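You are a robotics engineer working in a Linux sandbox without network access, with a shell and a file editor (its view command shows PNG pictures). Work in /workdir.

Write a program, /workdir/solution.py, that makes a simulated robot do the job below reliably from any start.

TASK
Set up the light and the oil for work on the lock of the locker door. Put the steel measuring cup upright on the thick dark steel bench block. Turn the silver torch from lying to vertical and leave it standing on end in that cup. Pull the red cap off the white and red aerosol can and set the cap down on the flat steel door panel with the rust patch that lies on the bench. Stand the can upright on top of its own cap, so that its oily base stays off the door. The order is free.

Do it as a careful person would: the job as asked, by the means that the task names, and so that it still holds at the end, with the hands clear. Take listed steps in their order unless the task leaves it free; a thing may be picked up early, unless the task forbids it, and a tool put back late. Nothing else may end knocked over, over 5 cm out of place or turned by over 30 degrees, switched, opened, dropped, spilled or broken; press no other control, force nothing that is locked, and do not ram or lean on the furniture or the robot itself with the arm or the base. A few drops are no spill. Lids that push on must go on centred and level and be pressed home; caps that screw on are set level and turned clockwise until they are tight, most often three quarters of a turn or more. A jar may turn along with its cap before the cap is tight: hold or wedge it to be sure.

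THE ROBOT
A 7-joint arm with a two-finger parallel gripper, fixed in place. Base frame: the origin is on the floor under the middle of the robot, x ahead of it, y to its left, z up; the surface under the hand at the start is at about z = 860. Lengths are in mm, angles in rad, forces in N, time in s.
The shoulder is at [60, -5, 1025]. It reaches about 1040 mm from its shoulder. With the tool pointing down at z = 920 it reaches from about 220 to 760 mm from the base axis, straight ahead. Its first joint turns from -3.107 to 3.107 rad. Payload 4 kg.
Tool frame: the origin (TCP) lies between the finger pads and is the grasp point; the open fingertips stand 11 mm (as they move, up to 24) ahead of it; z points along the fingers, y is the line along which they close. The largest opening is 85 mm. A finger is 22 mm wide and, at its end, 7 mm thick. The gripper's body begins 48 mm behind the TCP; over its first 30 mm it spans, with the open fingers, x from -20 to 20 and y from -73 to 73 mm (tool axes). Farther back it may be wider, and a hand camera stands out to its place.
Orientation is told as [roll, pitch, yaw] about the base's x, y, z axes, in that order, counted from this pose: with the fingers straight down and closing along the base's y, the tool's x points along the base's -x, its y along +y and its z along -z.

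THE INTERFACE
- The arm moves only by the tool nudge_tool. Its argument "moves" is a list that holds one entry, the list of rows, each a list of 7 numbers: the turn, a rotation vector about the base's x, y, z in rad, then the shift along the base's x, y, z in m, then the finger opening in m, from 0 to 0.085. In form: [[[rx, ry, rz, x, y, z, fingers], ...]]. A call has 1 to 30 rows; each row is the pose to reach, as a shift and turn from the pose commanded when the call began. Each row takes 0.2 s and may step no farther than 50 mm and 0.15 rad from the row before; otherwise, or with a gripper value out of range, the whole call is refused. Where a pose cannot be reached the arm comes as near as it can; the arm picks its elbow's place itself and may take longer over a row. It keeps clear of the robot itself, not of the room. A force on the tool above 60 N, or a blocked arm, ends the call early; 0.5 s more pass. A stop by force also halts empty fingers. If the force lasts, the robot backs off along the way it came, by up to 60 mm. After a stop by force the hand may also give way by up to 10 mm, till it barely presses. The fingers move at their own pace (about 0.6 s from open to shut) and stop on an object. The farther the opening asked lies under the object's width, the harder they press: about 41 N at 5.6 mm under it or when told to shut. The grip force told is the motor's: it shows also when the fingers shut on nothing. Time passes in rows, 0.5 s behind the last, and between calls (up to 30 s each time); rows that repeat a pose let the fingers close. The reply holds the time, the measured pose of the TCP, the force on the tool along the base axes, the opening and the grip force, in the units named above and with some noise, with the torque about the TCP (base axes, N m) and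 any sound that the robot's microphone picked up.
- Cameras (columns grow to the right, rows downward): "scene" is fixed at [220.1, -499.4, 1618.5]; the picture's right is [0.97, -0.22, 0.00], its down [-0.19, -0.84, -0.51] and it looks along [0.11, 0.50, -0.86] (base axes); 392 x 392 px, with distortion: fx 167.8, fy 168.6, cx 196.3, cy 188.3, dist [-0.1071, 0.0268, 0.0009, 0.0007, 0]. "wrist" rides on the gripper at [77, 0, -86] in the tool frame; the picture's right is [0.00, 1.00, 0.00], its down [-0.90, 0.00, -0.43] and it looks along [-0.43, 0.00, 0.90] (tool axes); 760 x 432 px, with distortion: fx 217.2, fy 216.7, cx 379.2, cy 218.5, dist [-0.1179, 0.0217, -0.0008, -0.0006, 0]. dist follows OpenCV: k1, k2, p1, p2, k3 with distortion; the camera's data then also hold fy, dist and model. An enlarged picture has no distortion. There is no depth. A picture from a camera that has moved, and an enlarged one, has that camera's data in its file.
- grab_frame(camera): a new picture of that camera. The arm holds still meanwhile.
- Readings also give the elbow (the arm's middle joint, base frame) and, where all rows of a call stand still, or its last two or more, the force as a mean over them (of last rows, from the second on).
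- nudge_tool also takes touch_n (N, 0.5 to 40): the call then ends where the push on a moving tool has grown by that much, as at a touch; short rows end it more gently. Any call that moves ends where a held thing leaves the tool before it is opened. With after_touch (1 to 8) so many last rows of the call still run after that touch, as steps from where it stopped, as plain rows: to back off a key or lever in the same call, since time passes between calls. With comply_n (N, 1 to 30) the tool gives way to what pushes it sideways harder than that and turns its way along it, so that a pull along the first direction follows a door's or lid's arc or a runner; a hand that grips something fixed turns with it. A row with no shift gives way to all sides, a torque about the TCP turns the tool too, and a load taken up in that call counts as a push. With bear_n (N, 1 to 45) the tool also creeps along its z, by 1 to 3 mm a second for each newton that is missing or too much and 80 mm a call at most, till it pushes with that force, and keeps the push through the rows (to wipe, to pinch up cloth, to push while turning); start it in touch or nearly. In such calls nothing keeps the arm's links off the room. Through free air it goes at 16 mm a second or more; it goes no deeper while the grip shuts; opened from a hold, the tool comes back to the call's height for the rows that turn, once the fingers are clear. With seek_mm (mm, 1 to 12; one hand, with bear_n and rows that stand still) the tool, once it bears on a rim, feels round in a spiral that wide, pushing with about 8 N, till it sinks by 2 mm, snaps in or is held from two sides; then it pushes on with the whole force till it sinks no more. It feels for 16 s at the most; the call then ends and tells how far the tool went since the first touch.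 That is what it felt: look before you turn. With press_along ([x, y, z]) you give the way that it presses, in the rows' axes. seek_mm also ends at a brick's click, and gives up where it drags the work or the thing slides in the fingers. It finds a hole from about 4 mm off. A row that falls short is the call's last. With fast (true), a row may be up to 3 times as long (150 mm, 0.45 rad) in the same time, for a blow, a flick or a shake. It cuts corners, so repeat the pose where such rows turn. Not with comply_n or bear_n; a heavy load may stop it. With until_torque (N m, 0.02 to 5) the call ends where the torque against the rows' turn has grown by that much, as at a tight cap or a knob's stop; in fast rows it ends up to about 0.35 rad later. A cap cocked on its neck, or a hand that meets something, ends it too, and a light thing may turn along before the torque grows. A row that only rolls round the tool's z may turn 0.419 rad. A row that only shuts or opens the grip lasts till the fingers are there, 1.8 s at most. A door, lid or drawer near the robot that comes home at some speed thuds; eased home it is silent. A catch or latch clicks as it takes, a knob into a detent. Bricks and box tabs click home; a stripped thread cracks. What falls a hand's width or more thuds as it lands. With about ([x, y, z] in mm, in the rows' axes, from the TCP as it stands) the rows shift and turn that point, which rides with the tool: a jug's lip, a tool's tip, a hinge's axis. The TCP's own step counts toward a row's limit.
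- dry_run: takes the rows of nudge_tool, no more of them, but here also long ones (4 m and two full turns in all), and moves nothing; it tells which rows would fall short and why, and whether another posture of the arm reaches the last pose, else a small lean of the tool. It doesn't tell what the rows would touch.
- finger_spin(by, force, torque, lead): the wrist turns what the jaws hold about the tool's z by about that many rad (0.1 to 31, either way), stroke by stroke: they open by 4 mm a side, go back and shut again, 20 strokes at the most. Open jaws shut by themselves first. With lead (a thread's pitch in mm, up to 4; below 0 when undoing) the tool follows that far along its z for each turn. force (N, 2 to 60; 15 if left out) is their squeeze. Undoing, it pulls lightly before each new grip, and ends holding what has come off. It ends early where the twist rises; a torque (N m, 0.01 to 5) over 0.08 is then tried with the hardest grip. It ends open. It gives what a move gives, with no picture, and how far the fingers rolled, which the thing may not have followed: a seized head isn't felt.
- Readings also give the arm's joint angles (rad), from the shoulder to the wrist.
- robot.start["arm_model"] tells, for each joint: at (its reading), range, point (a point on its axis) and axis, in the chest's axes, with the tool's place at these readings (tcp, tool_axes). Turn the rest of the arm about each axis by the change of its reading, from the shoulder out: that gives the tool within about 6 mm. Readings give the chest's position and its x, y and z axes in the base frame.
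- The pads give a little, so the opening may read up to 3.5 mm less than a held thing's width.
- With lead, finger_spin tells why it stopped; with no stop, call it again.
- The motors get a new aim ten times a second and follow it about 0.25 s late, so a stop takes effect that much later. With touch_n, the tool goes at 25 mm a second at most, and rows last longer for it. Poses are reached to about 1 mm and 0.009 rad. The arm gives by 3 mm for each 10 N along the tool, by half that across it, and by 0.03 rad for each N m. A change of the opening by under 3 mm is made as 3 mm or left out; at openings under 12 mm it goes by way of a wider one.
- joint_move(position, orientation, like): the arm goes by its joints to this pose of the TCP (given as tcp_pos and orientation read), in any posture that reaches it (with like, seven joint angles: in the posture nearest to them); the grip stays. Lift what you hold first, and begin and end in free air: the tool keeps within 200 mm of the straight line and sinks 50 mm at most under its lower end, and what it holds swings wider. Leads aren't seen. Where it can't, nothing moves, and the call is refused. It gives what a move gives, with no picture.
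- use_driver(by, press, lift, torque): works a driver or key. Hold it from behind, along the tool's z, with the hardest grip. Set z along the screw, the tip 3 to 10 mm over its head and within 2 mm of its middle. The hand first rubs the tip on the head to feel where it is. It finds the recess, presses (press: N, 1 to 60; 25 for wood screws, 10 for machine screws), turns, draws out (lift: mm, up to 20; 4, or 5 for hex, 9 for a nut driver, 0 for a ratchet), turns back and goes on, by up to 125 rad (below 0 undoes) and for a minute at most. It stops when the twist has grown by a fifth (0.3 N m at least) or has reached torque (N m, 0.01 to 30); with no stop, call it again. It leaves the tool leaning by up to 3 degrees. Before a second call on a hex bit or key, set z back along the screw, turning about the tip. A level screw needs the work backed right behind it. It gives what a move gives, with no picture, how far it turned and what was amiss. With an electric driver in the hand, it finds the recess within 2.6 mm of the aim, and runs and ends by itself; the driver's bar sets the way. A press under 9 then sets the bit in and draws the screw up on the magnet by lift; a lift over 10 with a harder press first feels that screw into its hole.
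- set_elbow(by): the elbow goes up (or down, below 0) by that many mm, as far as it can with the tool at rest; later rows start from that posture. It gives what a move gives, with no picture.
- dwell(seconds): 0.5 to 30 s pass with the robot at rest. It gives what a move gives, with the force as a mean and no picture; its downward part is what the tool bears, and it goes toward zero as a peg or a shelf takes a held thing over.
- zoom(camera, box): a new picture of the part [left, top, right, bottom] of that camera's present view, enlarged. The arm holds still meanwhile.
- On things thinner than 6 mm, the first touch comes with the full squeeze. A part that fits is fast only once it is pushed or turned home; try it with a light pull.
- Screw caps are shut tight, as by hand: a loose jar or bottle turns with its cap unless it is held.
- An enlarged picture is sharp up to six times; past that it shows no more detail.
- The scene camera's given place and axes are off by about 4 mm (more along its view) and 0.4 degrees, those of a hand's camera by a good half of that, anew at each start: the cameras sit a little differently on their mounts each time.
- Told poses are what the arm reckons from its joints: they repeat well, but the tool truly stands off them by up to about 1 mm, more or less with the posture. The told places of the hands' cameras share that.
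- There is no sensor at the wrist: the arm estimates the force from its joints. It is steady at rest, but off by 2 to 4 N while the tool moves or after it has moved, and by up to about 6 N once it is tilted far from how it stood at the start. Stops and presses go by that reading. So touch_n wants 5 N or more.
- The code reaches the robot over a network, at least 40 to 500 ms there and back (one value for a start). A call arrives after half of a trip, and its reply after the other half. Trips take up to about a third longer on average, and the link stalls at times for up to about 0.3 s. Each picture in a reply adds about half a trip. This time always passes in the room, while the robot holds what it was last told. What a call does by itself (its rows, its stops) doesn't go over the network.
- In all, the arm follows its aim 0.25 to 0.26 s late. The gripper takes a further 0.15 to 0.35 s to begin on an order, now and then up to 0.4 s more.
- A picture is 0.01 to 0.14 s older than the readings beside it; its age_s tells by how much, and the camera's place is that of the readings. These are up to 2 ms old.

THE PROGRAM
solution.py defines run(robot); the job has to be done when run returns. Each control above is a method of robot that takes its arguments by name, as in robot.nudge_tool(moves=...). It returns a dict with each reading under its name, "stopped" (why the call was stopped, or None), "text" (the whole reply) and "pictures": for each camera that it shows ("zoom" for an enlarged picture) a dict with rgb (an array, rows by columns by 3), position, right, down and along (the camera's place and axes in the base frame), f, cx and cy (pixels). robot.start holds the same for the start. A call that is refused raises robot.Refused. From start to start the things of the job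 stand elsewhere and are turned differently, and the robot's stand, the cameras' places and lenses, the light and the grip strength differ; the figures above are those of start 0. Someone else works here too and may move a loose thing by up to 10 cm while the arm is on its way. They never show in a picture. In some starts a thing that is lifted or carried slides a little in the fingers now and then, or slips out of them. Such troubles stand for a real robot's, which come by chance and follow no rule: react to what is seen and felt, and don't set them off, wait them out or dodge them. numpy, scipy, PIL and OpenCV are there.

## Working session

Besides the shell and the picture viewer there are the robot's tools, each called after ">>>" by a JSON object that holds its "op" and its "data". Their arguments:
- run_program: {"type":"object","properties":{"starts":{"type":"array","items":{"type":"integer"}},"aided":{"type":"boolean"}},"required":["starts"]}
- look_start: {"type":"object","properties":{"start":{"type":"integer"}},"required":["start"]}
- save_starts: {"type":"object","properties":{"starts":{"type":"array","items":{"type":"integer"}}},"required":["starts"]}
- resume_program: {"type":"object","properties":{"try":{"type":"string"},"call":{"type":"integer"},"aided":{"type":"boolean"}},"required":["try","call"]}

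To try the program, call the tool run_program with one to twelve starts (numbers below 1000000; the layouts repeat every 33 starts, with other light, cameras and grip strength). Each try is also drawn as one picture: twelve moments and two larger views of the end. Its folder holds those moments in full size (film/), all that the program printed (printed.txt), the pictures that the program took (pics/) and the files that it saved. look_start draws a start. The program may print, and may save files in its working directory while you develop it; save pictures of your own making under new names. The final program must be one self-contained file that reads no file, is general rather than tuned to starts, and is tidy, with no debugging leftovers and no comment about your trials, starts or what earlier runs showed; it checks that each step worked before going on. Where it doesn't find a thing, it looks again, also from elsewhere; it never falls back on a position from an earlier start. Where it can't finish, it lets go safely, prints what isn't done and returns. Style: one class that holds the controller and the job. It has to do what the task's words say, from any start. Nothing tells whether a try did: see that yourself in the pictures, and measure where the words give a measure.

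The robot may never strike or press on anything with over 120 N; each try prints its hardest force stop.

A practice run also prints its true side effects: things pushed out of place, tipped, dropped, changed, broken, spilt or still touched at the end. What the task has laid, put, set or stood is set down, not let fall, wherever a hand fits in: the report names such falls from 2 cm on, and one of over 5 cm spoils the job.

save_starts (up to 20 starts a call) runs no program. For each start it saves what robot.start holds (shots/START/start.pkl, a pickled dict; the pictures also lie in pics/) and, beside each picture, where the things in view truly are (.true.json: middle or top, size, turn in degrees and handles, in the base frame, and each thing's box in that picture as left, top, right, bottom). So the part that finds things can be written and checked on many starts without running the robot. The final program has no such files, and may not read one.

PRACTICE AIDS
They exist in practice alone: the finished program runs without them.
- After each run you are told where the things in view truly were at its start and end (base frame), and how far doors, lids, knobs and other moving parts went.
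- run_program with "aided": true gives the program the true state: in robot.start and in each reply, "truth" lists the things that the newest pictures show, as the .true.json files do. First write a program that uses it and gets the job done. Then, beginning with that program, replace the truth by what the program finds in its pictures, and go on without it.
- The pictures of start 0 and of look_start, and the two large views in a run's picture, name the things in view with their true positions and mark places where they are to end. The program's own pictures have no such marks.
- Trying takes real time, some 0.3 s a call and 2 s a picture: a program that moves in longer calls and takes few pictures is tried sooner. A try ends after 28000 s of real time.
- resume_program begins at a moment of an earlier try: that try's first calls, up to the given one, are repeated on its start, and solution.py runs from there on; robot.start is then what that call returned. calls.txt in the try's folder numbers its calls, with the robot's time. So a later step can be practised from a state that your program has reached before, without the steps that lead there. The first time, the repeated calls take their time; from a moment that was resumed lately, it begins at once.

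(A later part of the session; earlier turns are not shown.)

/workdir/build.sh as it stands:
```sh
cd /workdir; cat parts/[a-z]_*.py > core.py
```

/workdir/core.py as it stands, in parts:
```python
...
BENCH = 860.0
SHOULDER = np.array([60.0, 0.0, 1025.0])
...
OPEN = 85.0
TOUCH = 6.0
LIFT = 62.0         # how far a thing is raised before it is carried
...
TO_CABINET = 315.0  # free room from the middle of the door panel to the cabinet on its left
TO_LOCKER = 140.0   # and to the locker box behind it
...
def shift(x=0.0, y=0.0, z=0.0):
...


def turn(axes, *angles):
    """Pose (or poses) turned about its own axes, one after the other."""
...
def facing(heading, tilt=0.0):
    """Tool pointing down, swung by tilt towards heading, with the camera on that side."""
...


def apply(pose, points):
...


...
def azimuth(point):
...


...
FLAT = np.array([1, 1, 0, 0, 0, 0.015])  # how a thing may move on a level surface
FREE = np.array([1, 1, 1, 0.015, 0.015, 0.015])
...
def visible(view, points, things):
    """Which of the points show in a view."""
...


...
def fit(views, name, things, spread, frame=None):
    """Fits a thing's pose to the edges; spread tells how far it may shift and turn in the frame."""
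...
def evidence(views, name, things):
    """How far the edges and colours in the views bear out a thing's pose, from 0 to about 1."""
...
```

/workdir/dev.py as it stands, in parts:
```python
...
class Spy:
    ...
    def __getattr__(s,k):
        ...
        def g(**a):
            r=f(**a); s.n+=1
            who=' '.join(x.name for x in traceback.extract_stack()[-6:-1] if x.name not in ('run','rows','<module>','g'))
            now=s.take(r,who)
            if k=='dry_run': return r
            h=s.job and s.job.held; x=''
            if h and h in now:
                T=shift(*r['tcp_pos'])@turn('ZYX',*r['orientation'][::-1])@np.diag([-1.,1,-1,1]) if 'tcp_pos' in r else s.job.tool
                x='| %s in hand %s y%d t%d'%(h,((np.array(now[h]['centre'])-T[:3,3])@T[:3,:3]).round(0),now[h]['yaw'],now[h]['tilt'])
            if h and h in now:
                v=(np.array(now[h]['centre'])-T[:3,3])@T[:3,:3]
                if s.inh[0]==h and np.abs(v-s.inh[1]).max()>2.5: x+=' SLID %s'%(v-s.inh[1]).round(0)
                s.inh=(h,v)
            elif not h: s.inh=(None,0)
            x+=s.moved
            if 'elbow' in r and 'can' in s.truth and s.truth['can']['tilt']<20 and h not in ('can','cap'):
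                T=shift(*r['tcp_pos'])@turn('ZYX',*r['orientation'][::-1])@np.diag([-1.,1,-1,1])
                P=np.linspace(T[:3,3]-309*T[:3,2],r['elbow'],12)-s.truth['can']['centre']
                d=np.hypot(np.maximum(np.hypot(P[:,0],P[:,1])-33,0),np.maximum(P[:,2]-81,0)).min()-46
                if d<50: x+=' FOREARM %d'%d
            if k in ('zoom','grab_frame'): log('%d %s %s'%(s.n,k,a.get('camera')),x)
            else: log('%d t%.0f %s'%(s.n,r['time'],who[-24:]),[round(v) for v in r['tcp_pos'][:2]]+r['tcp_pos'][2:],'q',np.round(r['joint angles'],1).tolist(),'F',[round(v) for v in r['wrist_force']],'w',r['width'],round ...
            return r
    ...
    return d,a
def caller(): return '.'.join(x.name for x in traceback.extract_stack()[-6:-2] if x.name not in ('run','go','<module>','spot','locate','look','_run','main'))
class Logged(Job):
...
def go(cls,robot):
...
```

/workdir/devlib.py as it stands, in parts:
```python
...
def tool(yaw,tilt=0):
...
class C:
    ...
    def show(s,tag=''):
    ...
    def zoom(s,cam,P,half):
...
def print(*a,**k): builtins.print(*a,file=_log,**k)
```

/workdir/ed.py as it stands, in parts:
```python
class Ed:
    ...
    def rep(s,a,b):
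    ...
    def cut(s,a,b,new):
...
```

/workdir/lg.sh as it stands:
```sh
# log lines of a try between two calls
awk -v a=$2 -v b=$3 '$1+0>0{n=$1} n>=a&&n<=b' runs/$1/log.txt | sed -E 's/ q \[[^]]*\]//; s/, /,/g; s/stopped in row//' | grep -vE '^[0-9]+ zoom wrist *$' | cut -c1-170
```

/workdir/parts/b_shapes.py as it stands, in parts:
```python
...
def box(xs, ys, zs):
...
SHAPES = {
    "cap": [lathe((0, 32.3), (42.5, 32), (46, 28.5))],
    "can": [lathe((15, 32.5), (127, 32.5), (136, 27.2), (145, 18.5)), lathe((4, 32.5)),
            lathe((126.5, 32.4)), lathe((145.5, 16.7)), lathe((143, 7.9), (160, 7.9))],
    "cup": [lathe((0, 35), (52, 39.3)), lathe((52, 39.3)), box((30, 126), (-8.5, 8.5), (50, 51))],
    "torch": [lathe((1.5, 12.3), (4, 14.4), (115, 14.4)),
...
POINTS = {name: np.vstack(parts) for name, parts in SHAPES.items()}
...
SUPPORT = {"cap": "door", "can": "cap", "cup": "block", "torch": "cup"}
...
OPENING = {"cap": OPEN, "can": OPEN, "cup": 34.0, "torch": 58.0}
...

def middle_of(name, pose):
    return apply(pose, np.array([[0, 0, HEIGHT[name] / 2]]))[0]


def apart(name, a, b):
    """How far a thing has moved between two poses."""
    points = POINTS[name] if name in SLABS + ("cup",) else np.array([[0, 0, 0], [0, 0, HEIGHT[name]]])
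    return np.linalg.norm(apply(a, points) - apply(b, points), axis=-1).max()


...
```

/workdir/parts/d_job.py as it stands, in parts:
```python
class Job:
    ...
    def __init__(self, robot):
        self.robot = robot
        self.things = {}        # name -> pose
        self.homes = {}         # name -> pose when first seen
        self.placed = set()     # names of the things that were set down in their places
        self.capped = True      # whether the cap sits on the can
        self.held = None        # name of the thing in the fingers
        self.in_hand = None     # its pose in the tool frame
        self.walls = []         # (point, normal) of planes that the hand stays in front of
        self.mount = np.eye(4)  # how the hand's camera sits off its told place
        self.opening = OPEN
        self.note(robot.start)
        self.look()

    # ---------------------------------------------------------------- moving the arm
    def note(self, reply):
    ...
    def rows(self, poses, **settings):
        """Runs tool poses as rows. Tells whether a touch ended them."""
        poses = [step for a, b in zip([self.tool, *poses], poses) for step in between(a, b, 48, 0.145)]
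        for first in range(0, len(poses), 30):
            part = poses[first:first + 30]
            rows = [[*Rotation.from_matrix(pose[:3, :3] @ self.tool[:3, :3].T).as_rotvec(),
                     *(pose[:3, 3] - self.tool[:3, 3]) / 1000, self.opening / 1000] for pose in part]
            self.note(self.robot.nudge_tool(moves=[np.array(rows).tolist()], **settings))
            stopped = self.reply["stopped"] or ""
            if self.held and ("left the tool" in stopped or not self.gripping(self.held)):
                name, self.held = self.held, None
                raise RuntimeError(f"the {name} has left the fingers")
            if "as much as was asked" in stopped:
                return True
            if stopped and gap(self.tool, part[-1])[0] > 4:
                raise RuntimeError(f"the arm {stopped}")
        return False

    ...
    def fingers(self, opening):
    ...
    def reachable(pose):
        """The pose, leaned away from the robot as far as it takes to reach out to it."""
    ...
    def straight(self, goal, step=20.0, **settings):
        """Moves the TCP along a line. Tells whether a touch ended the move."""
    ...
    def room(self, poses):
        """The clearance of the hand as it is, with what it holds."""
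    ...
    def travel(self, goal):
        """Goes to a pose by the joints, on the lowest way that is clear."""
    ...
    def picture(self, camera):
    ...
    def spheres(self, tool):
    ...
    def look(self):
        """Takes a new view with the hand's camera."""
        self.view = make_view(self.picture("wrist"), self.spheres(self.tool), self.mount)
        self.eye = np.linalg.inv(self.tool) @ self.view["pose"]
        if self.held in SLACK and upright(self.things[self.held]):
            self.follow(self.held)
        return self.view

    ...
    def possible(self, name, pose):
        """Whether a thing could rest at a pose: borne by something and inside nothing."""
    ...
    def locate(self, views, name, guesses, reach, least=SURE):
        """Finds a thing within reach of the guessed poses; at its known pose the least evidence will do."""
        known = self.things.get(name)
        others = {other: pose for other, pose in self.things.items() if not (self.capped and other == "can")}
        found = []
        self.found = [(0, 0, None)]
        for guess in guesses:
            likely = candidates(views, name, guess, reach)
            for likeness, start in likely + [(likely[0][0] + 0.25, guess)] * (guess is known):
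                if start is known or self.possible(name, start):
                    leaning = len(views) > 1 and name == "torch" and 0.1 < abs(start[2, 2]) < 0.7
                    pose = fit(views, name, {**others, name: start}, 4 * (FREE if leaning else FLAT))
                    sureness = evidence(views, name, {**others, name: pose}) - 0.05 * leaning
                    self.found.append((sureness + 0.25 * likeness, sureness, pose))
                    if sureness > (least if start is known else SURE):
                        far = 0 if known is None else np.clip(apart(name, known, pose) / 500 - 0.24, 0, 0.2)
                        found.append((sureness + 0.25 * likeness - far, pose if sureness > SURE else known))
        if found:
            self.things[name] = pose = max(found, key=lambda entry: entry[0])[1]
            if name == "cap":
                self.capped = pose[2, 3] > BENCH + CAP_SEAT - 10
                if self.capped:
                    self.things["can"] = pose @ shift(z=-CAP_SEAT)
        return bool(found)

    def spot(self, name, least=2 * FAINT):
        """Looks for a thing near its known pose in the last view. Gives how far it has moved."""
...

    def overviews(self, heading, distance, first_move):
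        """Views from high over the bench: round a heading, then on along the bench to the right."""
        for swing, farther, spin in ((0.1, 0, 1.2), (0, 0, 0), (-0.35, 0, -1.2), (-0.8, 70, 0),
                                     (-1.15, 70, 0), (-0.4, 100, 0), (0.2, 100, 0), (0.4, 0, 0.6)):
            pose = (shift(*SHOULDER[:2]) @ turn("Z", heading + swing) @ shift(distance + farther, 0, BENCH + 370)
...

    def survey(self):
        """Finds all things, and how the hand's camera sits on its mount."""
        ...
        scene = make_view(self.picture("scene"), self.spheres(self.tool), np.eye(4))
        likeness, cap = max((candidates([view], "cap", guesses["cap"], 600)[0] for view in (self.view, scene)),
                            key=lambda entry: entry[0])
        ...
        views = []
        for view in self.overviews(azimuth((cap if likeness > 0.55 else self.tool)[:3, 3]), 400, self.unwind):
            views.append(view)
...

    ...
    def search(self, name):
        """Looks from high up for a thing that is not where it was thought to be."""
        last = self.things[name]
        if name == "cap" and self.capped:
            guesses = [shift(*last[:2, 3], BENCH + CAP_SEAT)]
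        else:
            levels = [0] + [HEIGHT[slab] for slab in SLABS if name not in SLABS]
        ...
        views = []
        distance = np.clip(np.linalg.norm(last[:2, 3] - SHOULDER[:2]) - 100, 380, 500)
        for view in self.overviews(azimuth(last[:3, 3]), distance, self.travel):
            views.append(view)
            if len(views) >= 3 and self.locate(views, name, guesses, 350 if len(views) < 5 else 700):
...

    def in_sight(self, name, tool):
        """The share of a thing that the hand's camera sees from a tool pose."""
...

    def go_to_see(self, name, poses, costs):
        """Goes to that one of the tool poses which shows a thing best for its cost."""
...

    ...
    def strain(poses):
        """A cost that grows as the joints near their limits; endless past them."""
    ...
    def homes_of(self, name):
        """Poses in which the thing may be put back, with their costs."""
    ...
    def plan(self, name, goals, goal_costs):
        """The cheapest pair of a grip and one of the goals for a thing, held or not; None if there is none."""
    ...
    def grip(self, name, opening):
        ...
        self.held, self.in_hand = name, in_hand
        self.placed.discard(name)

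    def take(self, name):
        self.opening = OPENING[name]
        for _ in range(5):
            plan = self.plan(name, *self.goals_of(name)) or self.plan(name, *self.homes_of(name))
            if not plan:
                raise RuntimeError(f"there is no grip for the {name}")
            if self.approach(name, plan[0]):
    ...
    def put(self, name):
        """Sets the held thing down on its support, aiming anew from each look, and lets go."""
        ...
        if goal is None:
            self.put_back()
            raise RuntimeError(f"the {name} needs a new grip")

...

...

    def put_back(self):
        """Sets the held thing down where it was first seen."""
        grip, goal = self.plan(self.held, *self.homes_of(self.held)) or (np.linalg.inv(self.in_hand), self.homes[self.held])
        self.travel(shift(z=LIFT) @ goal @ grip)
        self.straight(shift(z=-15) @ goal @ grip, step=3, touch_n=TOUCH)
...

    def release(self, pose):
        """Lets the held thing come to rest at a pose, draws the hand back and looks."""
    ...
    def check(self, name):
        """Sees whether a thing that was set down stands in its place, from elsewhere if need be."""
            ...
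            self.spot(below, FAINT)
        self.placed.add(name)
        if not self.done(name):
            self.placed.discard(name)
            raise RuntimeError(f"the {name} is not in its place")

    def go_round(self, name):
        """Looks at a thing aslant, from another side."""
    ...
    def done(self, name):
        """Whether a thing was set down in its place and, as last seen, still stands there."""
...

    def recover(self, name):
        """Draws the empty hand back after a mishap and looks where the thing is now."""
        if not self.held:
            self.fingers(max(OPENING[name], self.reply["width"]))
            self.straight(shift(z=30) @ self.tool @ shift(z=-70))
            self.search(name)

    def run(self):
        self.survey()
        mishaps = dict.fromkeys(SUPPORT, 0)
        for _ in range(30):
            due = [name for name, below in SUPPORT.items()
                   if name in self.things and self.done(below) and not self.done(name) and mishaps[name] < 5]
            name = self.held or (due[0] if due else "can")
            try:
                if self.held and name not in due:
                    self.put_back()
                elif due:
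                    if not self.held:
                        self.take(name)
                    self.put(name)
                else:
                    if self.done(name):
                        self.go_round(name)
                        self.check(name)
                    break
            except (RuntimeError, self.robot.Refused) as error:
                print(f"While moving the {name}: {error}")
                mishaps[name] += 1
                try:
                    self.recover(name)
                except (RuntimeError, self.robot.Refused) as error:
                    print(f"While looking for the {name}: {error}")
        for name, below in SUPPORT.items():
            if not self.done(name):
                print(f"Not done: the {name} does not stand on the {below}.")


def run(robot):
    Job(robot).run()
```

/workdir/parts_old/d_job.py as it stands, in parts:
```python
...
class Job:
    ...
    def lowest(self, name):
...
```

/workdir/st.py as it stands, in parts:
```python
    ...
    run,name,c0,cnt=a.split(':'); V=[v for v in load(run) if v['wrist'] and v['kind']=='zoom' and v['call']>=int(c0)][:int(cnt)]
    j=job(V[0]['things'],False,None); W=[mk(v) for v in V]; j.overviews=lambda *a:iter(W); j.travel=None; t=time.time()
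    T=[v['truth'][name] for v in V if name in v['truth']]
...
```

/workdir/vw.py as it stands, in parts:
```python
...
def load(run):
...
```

View /workdir/v/a.png

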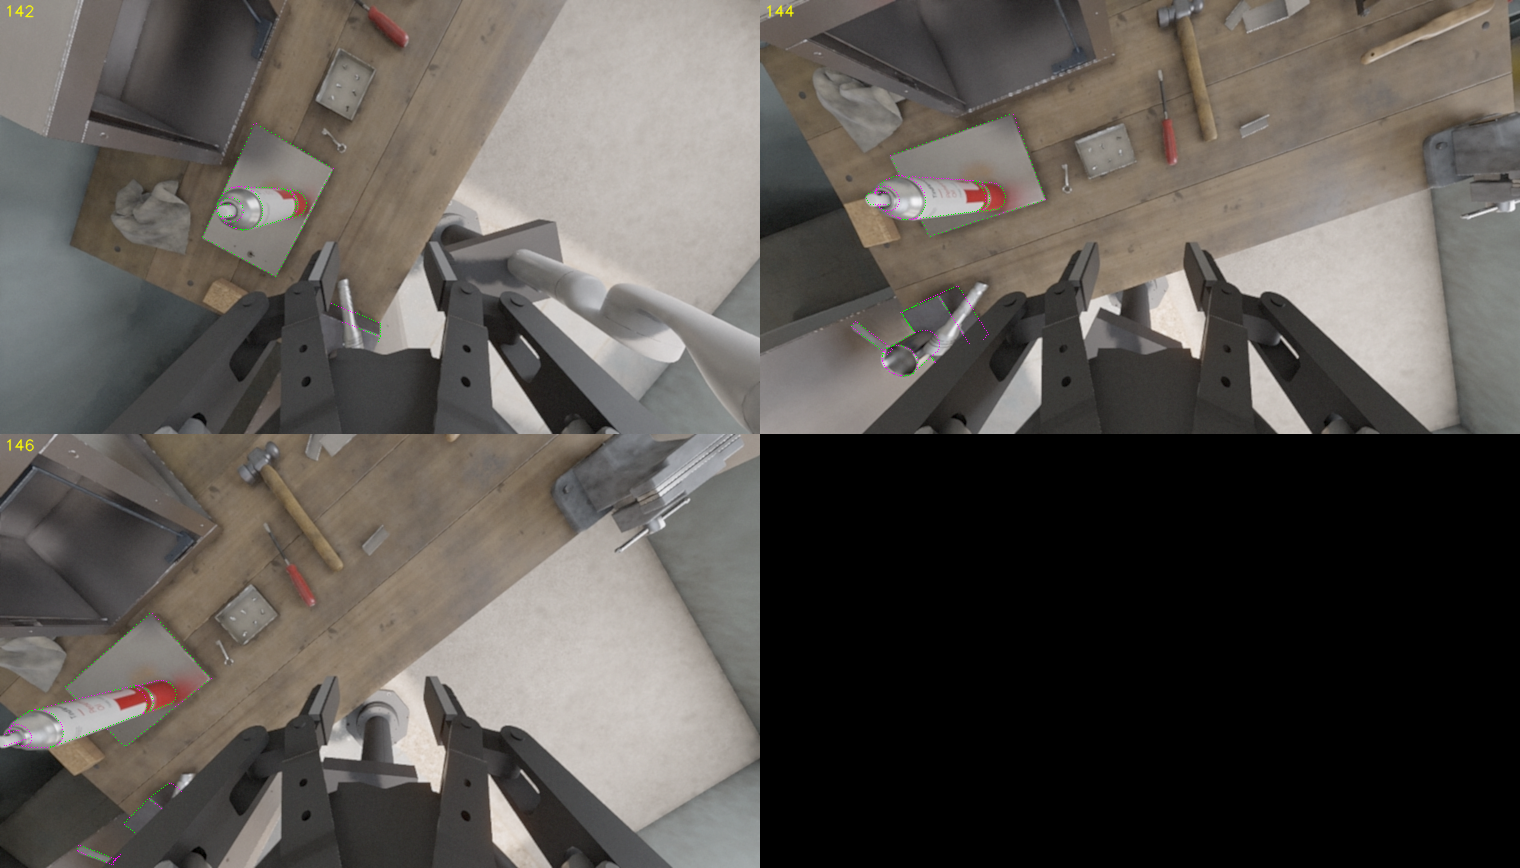

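```bash
cd /workdir && cat ed.py && python - <<'E'
from ed import Ed
with Ed('parts/b_shapes.py') as e:
    e.rep('''def middle_of(name, pose):''','''def leaning(name, pose):
    return name == "torch" and 0.1 < abs(pose[2, 2]) < 0.7


def middle_of(name, pose):''')
with Ed('parts/d_job.py') as e:
    e.rep('''        self.capped = True      # whether''','''        self.checked = set()    # of those that were seen in their places since the last grip
        self.lost = set()       # and of those that have to be searched for
        self.capped = True      # whether''')
    e.rep('''        self.note(robot.start)
        self.look()
''','''        self.view = None        # the last view of that camera
        self.eye = None         # its pose in the tool frame
        self.note(robot.start)
''')
    e.rep('''        self.opening = OPEN
        self.view''','''        self.view''')
    e.rep('''        self.eye = None         # its pose in the tool frame
''','''        self.eye = None         # its pose in the tool frame
        self.opening = OPEN
''')
    e.rep('''                if start is known or self.possible(name, start):
                    leaning = len(views) > 1 and name == "torch" and 0.1 < abs(start[2, 2]) < 0.7
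                    pose = fit(views, name, {**others, name: start}, 4 * (FREE if leaning else FLAT))
                    sureness = evidence(views, name, {**others, name: pose}) - 0.05 * leaning
''','''                if start is known or leaning(name, start) or self.possible(name, start):
                    loose = len(views) > 1 and leaning(name, start)
                    pose = fit(views, name, {**others, name: start}, 4 * (FREE if loose else FLAT))
                    sureness = evidence(views, name, {**others, name: pose}) - 0.05 * loose
''')
    e.rep('''            if name == "cap":
                self.capped = pose''','''            self.lost.discard(name)
            if name == "cap":
                self.capped = pose''')
    e.cut('    def overviews(self','    def survey(self','''    def perch(self, heading, distance, spin):
        """A tool pose high over the bench."""
        return self.reachable(shift(*SHOULDER[:2]) @ turn("Z", heading) @ shift(distance, 0, BENCH + 370)
                              @ facing(spin, 0.3))

    def overviews(self, heading):
        """Views from high up: round a heading, then on along the bench to the right."""
        move = self.unwind
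        for swing, distance, spin in ((0.1, 400, 1.2), (0, 400, 0), (-0.35, 400, -1.2), (-0.8, 470, 0),
                                      (-1.15, 470, 0), (-0.4, 500, 0), (0.2, 500, 0), (0.4, 400, 0.6)):
            pose = self.perch(heading + swing, distance, spin)
            if self.room(pose) > 20 and (self.walls or swing < 0.15):
                move(pose)
                move = self.travel
                yield self.look()

    def views_round(self, spot):
        """Views from high up of the bench round a spot; each adds the most to what the others show."""
        steps = np.arange(-600, 601, 50)
        offsets = box(steps, steps, (0,))
        cells = offsets + (*spot[:2], BENCH + 25)
        worth = 1 / (1 + (np.linalg.norm(offsets, axis=1) / 130) ** 3)
        for point, normal in self.walls:
            worth *= (cells - point) @ normal > 0
        poses = np.array([self.perch(azimuth(spot) + swing, distance, spin) for swing in np.arange(-1.2, 0.7, 0.2)
                          for distance in (380, 480, 580) for spin in (-1.2, -0.6, 0, 0.6, 1.2)])
        poses = poses[(self.room(poses) > 20) & (self.strain(poses) < 1.5)]
        eyes = (poses @ self.eye)[:, :3, 3]
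        shown = np.array([self.shown(cells, pose, {}) for pose in poses])
        shown = shown * np.minimum(450 / np.linalg.norm(cells - eyes[:, None], axis=-1), 1)
        for _ in range(6):
            best = np.argmax(shown @ worth)
            worth *= 1 - 0.5 * shown[best]
            shown *= np.clip(np.linalg.norm(eyes - eyes[best], axis=1) / 150, 0.1, 1)[:, None]
            self.travel(poses[best])
            yield self.look()

''')
    e.rep('''(self.view, scene)),''','''(self.look(), scene)),''')
    e.rep('''self.overviews(azimuth((cap if likeness > 0.55 else self.tool)[:3, 3]), 400, self.unwind):''','''self.overviews(azimuth((cap if likeness > 0.55 else self.tool)[:3, 3])):''')
    e.rep('''        distance = np.clip(np.linalg.norm(last[:2, 3] - SHOULDER[:2]) - 100, 380, 500)
        for view in self.overviews(azimuth(last[:3, 3]), distance, self.travel):
''','''        for view in self.views_round(middle_of(name, last)):
''')
    e.rep('''        last = self.things[name]
        if name == "cap" and self.capped:
            guesses''','''        last = self.things[name]
        self.lost.add(name)
        if name == "cap" and self.capped:
            guesses''')
    e.cut('    def in_sight(self','    def go_to_see(self','''    def shown(self, points, tool, things):
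        """Which points the hand's camera would see from a tool pose."""
        return visible({**self.view, "pose": tool @ self.eye, "spheres": self.spheres(tool)}, points, things)

    def in_sight(self, name, tool):
        """The share of a thing that it would see."""
        others = {other: tool @ self.in_hand if other == self.held else pose
                  for other, pose in self.things.items() if other != name}
        return self.shown(apply(self.things[name], SHAPES[name][0]), tool, others).mean()

''')
    e.rep('''        self.placed.discard(name)

    def take(self, name):
        self.opening = OPENING[name]
''','''        self.placed.discard(name)
        self.checked.clear()

    def take(self, name):
        self.opening = OPENING[name]
        if name in self.lost:
            self.search(name)
''')
    e.rep('''        self.placed.add(name)
        if not self.done(name):
''','''        self.placed.add(name)
        self.checked.add(name)
        if not self.done(name):
''')
    e.cut('    def recover(self','\n\ndef run(robot)','''    def recover(self, name):
        """Draws the empty hand back after a mishap; the thing then has to be searched for."""
        if not self.held:
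            self.lost.add(name)
            self.fingers(max(OPENING[name], self.reply["width"]))
            if self.tool[2, 3] < BENCH + 330:
                self.straight(shift(z=30) @ self.tool @ shift(z=-70))

    def move(self, name):
        if not self.held:
            self.take(name)
        self.put(name)

    def inspect(self, name):
        self.go_round(name)
        self.check(name)

    def let_go(self):
        """Lowers what is still in the fingers until it rests, and leaves it there."""
        if self.held:
            drop = apply(self.things[self.held], POINTS[self.held])[:, 2].min() - BENCH
            self.straight(shift(z=-drop - 10) @ self.tool, step=4, touch_n=TOUCH)
            self.release(self.things[self.held])

    def attempt(self, step, *names):
        """Runs a step and tells whether it went through."""
        try:
            step(*names)
        except (RuntimeError, self.robot.Refused) as error:
            print(f"{step.__name__}: {error}")
            return False
        return True

    def run(self):
        self.attempt(self.survey)
        mishaps = dict.fromkeys(SUPPORT, 0)
        for _ in range(40):
            due = [name for name, below in SUPPORT.items()
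                   if name in self.things and self.done(below) and not self.done(name) and mishaps[name] < 6]
            stale = [name for name in ("can", "torch")
                     if self.done(name) and name not in self.checked and mishaps[name] < 6]
            if self.held:
                name, step = self.held, self.move if self.held in due else self.put_back
            elif due or stale:
                name, step = (due[0], self.move) if due else (stale[0], self.inspect)
            else:
                break
            if not self.attempt(step, name):
                mishaps[name] += 2 if name in self.lost else 1
                self.attempt(self.recover, name)
        self.attempt(self.let_go)
        for name, below in SUPPORT.items():
            if not self.done(name):
                print(f"Not done: the {name} does not stand on the {below}.")
''')
    e.rep('''            self.put_back()
            raise''','''            self.put_back(name)
            raise''')
    e.cut('    def put_back(self','        self.travel(shift(z=LIFT) @ goal','''    def put_back(self, name):
        """Sets the held thing down where it was first seen."""
        grip, goal = self.plan(name, *self.homes_of(name)) or (np.linalg.inv(self.in_hand), self.homes[name])
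''')
E
sed -i 's/j.overviews=/j.views_round=/' st.py; sh build.sh; python -c "import core"; grep -n "def job" -A8 lt.py; python st.py 023_start18:torch:141:3
```

```text
class Ed:
    def __init__(s,f): s.f='/workdir/'+f; s.t=open(s.f).read()
    def rep(s,a,b):
        assert a in s.t,a
        s.t=s.t.replace(a,b,1); return s
    def cut(s,a,b,new):
        i=s.t.index(a); j=s.t.index(b,i+1) if b else len(s.t); s.t=s.t[:i]+new+s.t[j:]; return s
    def __enter__(s): return s
    def __exit__(s,e,*a):
        if not e: open(s.f,'w').write(s.t)
5:def job(things,capped,held):
6-    j=Job.__new__(Job); j.things=dict(things); j.capped=capped; j.held=held; return j
7-def looks(run):
8-    V=[v for v in load(run) if v['wrist'] and v['kind']=='zoom'][4:]
9-    order=['cap','can','cup','torch']; i=0; k=0
10-    for v in V:
11-        t=v['tag']; n=order[min(i,3)]
12-        if 'take' in t: kind='take'; name=n
13-        elif 'pull_cap' in t: continueTraceback (most recent call last):
  File "/workdir/st.py", line 8, in <module>
    try: j.search(name); r='found'
         ~~~~~~~~^^^^^^
  File "/workdir/core.py", line 764, in search
    self.lost.add(name)
    ^^^^^^^^^
AttributeError: 'Job' object has no attribute 'lost'
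```

```bash
cd /workdir && sed -i 's/j.held=held; return j/j.held=held; j.lost=set(); return j/' lt.py && python st.py 023_start18:torch:141:3; sed -n 136,142p runs/023_start18/calls.txt | cut -c1-150; cat > res.py <<'E'
# resume wrapper: restores the job's beliefs from the views of an earlier try
from dev import *
def resume(robot,run,call,placed,lostname):
    V=pickle.load(open('/workdir/runs/%s/views.pkl'%run,'rb'))
    v=[v for v in V if v['call']>call and v['things']][0]; h=[w for w in V if w['things'] and len(w['things'])==6][0]
    class R(Logged):
        def survey(s):
            s.things=dict(v['things']); s.homes=dict(h['things']); s.mount=v['mount']; s.placed=set(placed); s.capped='cap' not in placed and lostname!='cap'
            door=s.homes['door']; behind = door[:3, 1] * np.sign((door[:3, 3] - SHOULDER) @ door[:3, 1]); left = np.cross([0, 0, 1], behind)
            s.walls = [(door[:3, 3] + TO_CABINET * left, -left), (door[:3, 3] + TO_LOCKER * behind, -behind)]
            s.look(); s.recover(lostname)
    go(R,robot)
E
cat > solution.py <<'E'
import sys; sys.path.insert(0,'/workdir')
from res import *
def run(robot): resume(robot,'023_start18',138,['cap','can','cup'],'torch')
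E
```

```text
023_start18:torch:141:3 found 4s true ([156.0, 530.0, 912.0], 175.0, 73)
   0.56 0.41 [156. 539. 896.] [-0.96  0.25 -0.09]
   0.52 0.39 [146. 536. 910.] [-0.9   0.04  0.43]
   0.45 0.30 [160. 539. 896.] [-0.95  0.15  0.26]
   0.42 0.26 [159. 537. 893.] [ 0.89 -0.4   0.2 ]
136 219.8 s zoom
137 227.0 s nudge_tool
138 229.6 s nudge_tool
139 231.3 s nudge_tool
140 232.9 s nudge_tool
141 236.7 s nudge_tool
142 236.8 s zoom
```

>>> {"op": "resume_program", "data": {"try": "023_start18", "call": 138, "aided": true}}

```text
start 18: the program ran to its end; ended at 230 s after 0 calls; force stops 0; side effects: none; picture: runs/024_start18/film.png
truly, at the start (base frame, mm): measuring cup middle [412.0, 269.0, 886.0], turned 145.0 degrees; steel bench block middle [83.0, 573.0, 885.0], turned 50.0 degrees; torch middle [735.0, -69.0, 882.0], turned -77.0 degrees; penetrating oil can middle [508.0, 383.0, 941.0], turned 23.0 degrees; locker box door panel middle [466.0, 645.0, 870.0], turned -47.0 degrees; lid middle [508.0, 383.0, 1013.0], turned 23.0 degrees
truly, at the end (base frame, mm): measuring cup middle [54.0, 631.0, 936.0], turned 70.0 degrees; steel bench block middle [83.0, 573.0, 885.0], turned 50.0 degrees; torch middle [156.0, 530.0, 912.0], turned 175.0 degrees; penetrating oil can middle [450.0, 582.0, 1006.0], turned 78.0 degrees; locker box door panel middle [466.0, 645.0, 870.0], turned -47.0 degrees; lid middle [448.0, 583.0, 903.0], turned 50.0 degrees; sanding block middle [262.0, 827.0, 875.0], turned 40.0 degrees
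truly, parts that move: locker box hinge turns from 0 (shut) to 95 (open) degrees: 0 at the start, 0 to 0 on the way, 0 at the end; locker box door stop turns from -45 (shut) to 60 (open) degrees: 40 at the start, 40 to 40 on the way, 40 at the end; left fixing tab turns from 0 (shut) to 60 (open) degrees: 50 at the start, 50 to 50 on the way, 50 at the end; right fixing tab turns from 0 (shut) to 60 (open) degrees: 50 at the start, 50 to 50 on the way, 50 at the end; left bench drawer slides from 0 (shut) to 320 (open) mm: 0 at the start, 0 to 0 on the way, 0 at the end; vice jaw slides from 0 (shut) to 80 (open) mm: 0 at the start, 0 to 0 on the way, 0 at the end; vice screw bar turns from 0 (shut) to 200 (open) degrees: 0 at the start, 0 to 0 on the way, 0 at the end; bent end of the strip turns from 0 (shut) to 60 (open) degrees: 35 at the start, 35 to 35 on the way, 35 at the end
FAILED KeyError('wrist')
```

```bash
cd /workdir && python - <<'E'
from ed import Ed
with Ed('res.py') as e:
    e.rep("    go(R,robot)","""        def picture(s,camera): return s.robot.zoom(camera=camera, box=[0,0,760,432])['pictures']['zoom']
    go(R,robot)""")
E
python -c "
import pickle,glob
for f in sorted(glob.glob('shots/*/start.pkl'))[:40]:
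    s=pickle.load(open(f,'rb')); print(f.split('/')[1],s['pictures']['wrist']['rgb'].shape[:2],end='; ')"
```

```text
0 (432, 760); 1 (432, 760); 10 (432, 760); 11 (432, 760); 12 (432, 760); 13 (432, 760); 14 (432, 760); 15 (432, 760); 16 (432, 760); 17 (432, 760); 18 (432, 760); 19 (432, 760); 2 (432, 760); 20 (432, 760); 21 (432, 760); 22 (432, 760); 23 (432, 760); 24 (432, 760); 25 (432, 760); 26 (432, 760); 27 (432, 760); 28 (432, 760); 29 (432, 760); 3 (432, 760); 30 (432, 760); 31 (432, 760); 32 (432, 760); 4 (432, 760); 5 (432, 760); 6 (432, 760); 7 (432, 760); 8 (432, 760); 9 (432, 760); 
```

>>> {"op": "resume_program", "data": {"try": "023_start18", "call": 138, "aided": true}}

```text
start 18: the program ran to its end; ended at 345 s after 58 calls; force stops 0; side effects: none; picture: runs/025_start18/film.png
truly, at the start (base frame, mm): measuring cup middle [412.0, 269.0, 886.0], turned 145.0 degrees; steel bench block middle [83.0, 573.0, 885.0], turned 50.0 degrees; torch middle [735.0, -69.0, 882.0], turned -77.0 degrees; penetrating oil can middle [508.0, 383.0, 941.0], turned 23.0 degrees; locker box door panel middle [466.0, 645.0, 870.0], turned -47.0 degrees; lid middle [508.0, 383.0, 1013.0], turned 23.0 degrees
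truly, at the end (base frame, mm): measuring cup middle [82.0, 614.0, 936.0], turned 92.0 degrees; steel bench block middle [83.0, 573.0, 885.0], turned 50.0 degrees; torch middle [80.0, 571.0, 997.0], turned -6.0 degrees; penetrating oil can middle [450.0, 582.0, 1006.0], turned 78.0 degrees; locker box door panel middle [466.0, 645.0, 870.0], turned -47.0 degrees; lid middle [448.0, 583.0, 903.0], turned 50.0 degrees; spare locker key middle [562.0, 442.0, 862.0], turned 25.0 degrees; locker box door stop middle [619.0, 701.0, 985.0], turned to 40.0 degrees (shut -45.0, open 60.0); left fixing tab middle [709.0, 737.0, 1125.0], turned to 50.0 degrees (shut 0.0, open 60.0); screw tray middle [661.0, 378.0, 869.0], turned -45.0 degrees; sanding block middle [262.0, 827.0, 875.0], turned 40.0 degrees; hinge screw middle [675.0, 348.0, 865.0], turned -155.0 degrees
truly, parts that move: locker box door stop turns from -45 (shut) to 60 (open) degrees: 40 at the start, 40 to 40 on the way, 40 at the end; left bench drawer slides from 0 (shut) to 320 (open) mm: 0 at the start, 0 to 0 on the way, 0 at the end; locker box door lock barrel turns from 0 (shut) to 360 (open) degrees: -0 at the start, -0 to -0 on the way, -0 at the end; left fixing tab turns from 0 (shut) to 60 (open) degrees: 50 at the start, 50 to 50 on the way, 50 at the end
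move: there is no clear way
move: the torch has left the fingers
```

```bash
cd /workdir && sh lg.sh 025_start18 0 60
```

```text
2 t233 t survey recover fingers [146,553,1093.5] F [1,-4,6] w 58.5 0   MOVED torch [90,5,-210] dy144 t160 heard: thud
3 t235  survey recover straight [211,533,1141.8] F [0,-2,5] w 58.5 0   MOVED torch [-4,-2,0] dy-1 t143
PRINT move: there is no clear way
4 t236 attempt recover fingers [210,533,1141.9] F [0,-3,5] w 58.5 0  
5 t238 attempt recover straight [274,513,1190.6] F [0,-3,5] w 58.5 0  
6 t244 earch views_round travel [289,422,1230.2] F [1,-3,1] w 58.5 0  
8 t249 earch views_round travel [116,578,1230.1] F [2,-3,0] w 58.5 0  
10 t253 earch views_round travel [97,379,1229.9] F [1,-2,0] w 58.5 0  
  SEE attempt.move.take.search torch 0.71 m0.10 err [-2.5,-1.4,-0.0] 1 
12 t262 ove take approach travel [245,518,978.4] F [-1,-2,3] w 58.5 0  
13 t265 ove take approach travel [244,518,978.1] F [1,-4,2] w 58.5 0  
  SEE move.take.approach torch 0.60 m0.38 err [-1.2,-0.8,-0.0] 2 
15 t267 e take approach straight [240,534,935.8] F [0,-2,2] w 58.5 0  
  SEE move.take.approach torch 0.63 m0.30 err [-1.1,-1.2,-0.0] 1 
17 t269 e take approach straight [238,535,927.8] F [0,-4,2] w 58.5 0  
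18 t272 e take approach straight [230,550,884.3] F [0,-3,3] w 58.5 0  
  SEE move.take.approach torch 0.51 m0.26 err [-1.5,-1.1,-0.0] 1 
20 t273 e take approach straight [229,550,884.8] F [1,-3,1] w 58.5 0  
21 t275 move take grip fingers [229,550,886.5] F [0,-3,5] w 29.6 40  
22 t277 tempt move take straight [229,550,936.7] F [0,-3,0] w 20.7 0  7: the held t | torch in hand [-12.   0.  60.] y-65 t143
PRINT move: the torch has left the fingers
23 t278 attempt recover fingers [229,550,936.5] F [0,-3,0] w 58.1 0  
24 t280 attempt recover straight [240,527,1032.2] F [1,-3,1] w 57.7 0  
25 t282 earch views_round travel [287,424,1230.6] F [0,-3,2] w 57.7 0  
27 t286 earch views_round travel [112,577,1229.2] F [1,-3,0] w 58.1 0  
29 t291 earch views_round travel [95,379,1229.9] F [0,-1,3] w 57.7 0  
  SEE attempt.move.take.search torch 0.69 m0.10 err [-2.2,-1.1,-0.0] 2 
31 t300 ove take approach travel [241,521,977.6] F [0,-4,2] w 57.7 0  
32 t303 ove take approach travel [242,521,978.1] F [0,-4,2] w 57.7 0  
  SEE move.take.approach torch 0.59 m0.38 err [-0.8,-0.8,-0.0] 3 
34 t305 e take approach straight [236,536,936.5] F [1,-4,4] w 57.7 0  
  SEE move.take.approach torch 0.62 m0.16 err [-0.6,-1.1,-0.0] 2 
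36 t306 e take approach straight [234,538,926.8] F [-1,-2,3] w 57.7 0  
37 t309 e take approach straight [227,552,884.5] F [0,-3,3] w 57.7 0  
  SEE move.take.approach torch 0.50 m0.32 err [-0.9,-1.3,-0.0] 2 
39 t311 e take approach straight [227,553,885.2] F [1,-4,2] w 57.7 0  
40 t313 move take grip fingers [227,553,886.3] F [0,-2,5] w 29.6 40  
41 t315 tempt move take straight [228,553,946.2] F [0,-4,0] w 29.6 40  | torch in hand [ 2.  2. 12.] y-65 t144
42 zoom wrist | torch in hand [ 1.  1. 13.] y-65 t144
  HAND attempt.move.take torch 0.47 err [-2.5,2.6,3.1] 0
43 t322 t carry go_to_see travel [138,537,1085.1] F [1,-3,3] w 29.6 41  | torch in hand [ 3.  1. 12.] y-97 t91
44 t323 t carry go_to_see travel [138,537,1094.8] F [1,-4,2] w 29.6 40  | torch in hand [ 3.  1. 12.] y2 t87
45 zoom wrist | torch in hand [ 3.  1. 12.] y1 t87
  HAND move.put.carry.go_to_see torch 0.31 err [1.0,-0.9,1.5] 1
  SEE move.put.carry cup 0.44 m0.16 err [-1.4,2.4,0.0] 0 
46 t326 attempt move put travel [86,570,1069.9] F [2,-3,3] w 29.6 40  | torch in hand [ 3.  2. 12.] y13 t87
47 zoom wrist | torch in hand [ 4.  2. 11.] y13 t87
  HAND attempt.move.put torch 0.34 err [0.6,-0.9,1.4] 1
48 t327 ttempt move put straight [87,570,1070.0] F [2,-2,3] w 29.6 40  | torch in hand [ 3.  1. 12.] y27 t88
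49 t328 ttempt move put straight [86,570,1038.1] F [0,-3,4] w 29.6 40  | torch in hand [ 3.  1. 12.] y17 t88
50 zoom wrist | torch in hand [ 3.  1. 12.] y17 t88
  HAND attempt.move.put torch 0.29 err [1.1,-1.7,-0.5] 2
  SEE attempt.move.put cup 0.38 m0.11 err [-1.1,2.0,0.0] -0 
51 t330 ttempt move put straight [87,570,1037.9] F [1,-3,4] w 29.6 40  | torch in hand [ 3.  2. 12.] y35 t88
52 t334 ttempt move put straight [87,569,1005.0] F [1,-4,6] w 29.6 40  20: the force | torch in hand [ 3.  2. 12.] y25 t88
53 zoom wrist | torch in hand [ 3.  2. 12.] y25 t88
  HAND attempt.move.put torch 0.24 err [2.7,-2.7,-0.9] 1
54 t336 move put release fingers [87,569,1005.0] F [1,-4,6] w 58.5 0  
55 t339 ove put release straight [162,520,1049.2] F [0,-4,5] w 58.5 0  
  SEE move.put.check torch 0.35 m0.48 err [0.7,1.2,1.7] 0 
  SEE move.put.check cup 0.42 m0.10 err [-0.9,2.4,0.0] 1 
57 t344 o_round go_to_see travel [363,496,1151.4] F [2,-4,-2] w 58.5 0  
  SEE attempt.inspect.check can 0.55 m0.72 err [-0.6,1.6,0.0] 0 
  SEE attempt.inspect.check cap 0.43 m0.52 err [-0.6,-0.1,0.0] 0 
```

```bash
cd /workdir && python - <<'E'
from ed import Ed
with Ed('parts/d_job.py') as e:
    e.rep('''                name, self.held = self.held, None
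                raise''','''                name, self.held = self.held, None
                self.things[name] = shift(z=BENCH - lowest(name, self.things[name])) @ self.things[name]
                raise''')
    e.rep('''            drop = apply(self.things[self.held], POINTS[self.held])[:, 2].min() - BENCH
            self.straight(shift(z=-drop - 10) @ self.tool, step=4, touch_n=TOUCH)''','''            drop = lowest(self.held, self.things[self.held]) - BENCH + 10
            self.straight(shift(z=-drop) @ self.tool, step=4, touch_n=TOUCH)''')
with Ed('parts/b_shapes.py') as e:
    e.rep('''def apart(name''','''def lowest(name, pose):
    return apply(pose, POINTS[name])[:, 2].min()


def apart(name''')
with Ed('dev.py') as e:
    e.rep("('run','rows','<module>','g')","('run','rows','<module>','g','attempt','move','go')")
    e.rep("('run','go','<module>',","('run','attempt','move','go','<module>',")
E
sh build.sh; cp devsol.py solution.py; cat solution.py
```

```text
import sys; sys.path.insert(0,'/workdir')
from dev import *
def run(robot): go(Logged,robot)
```

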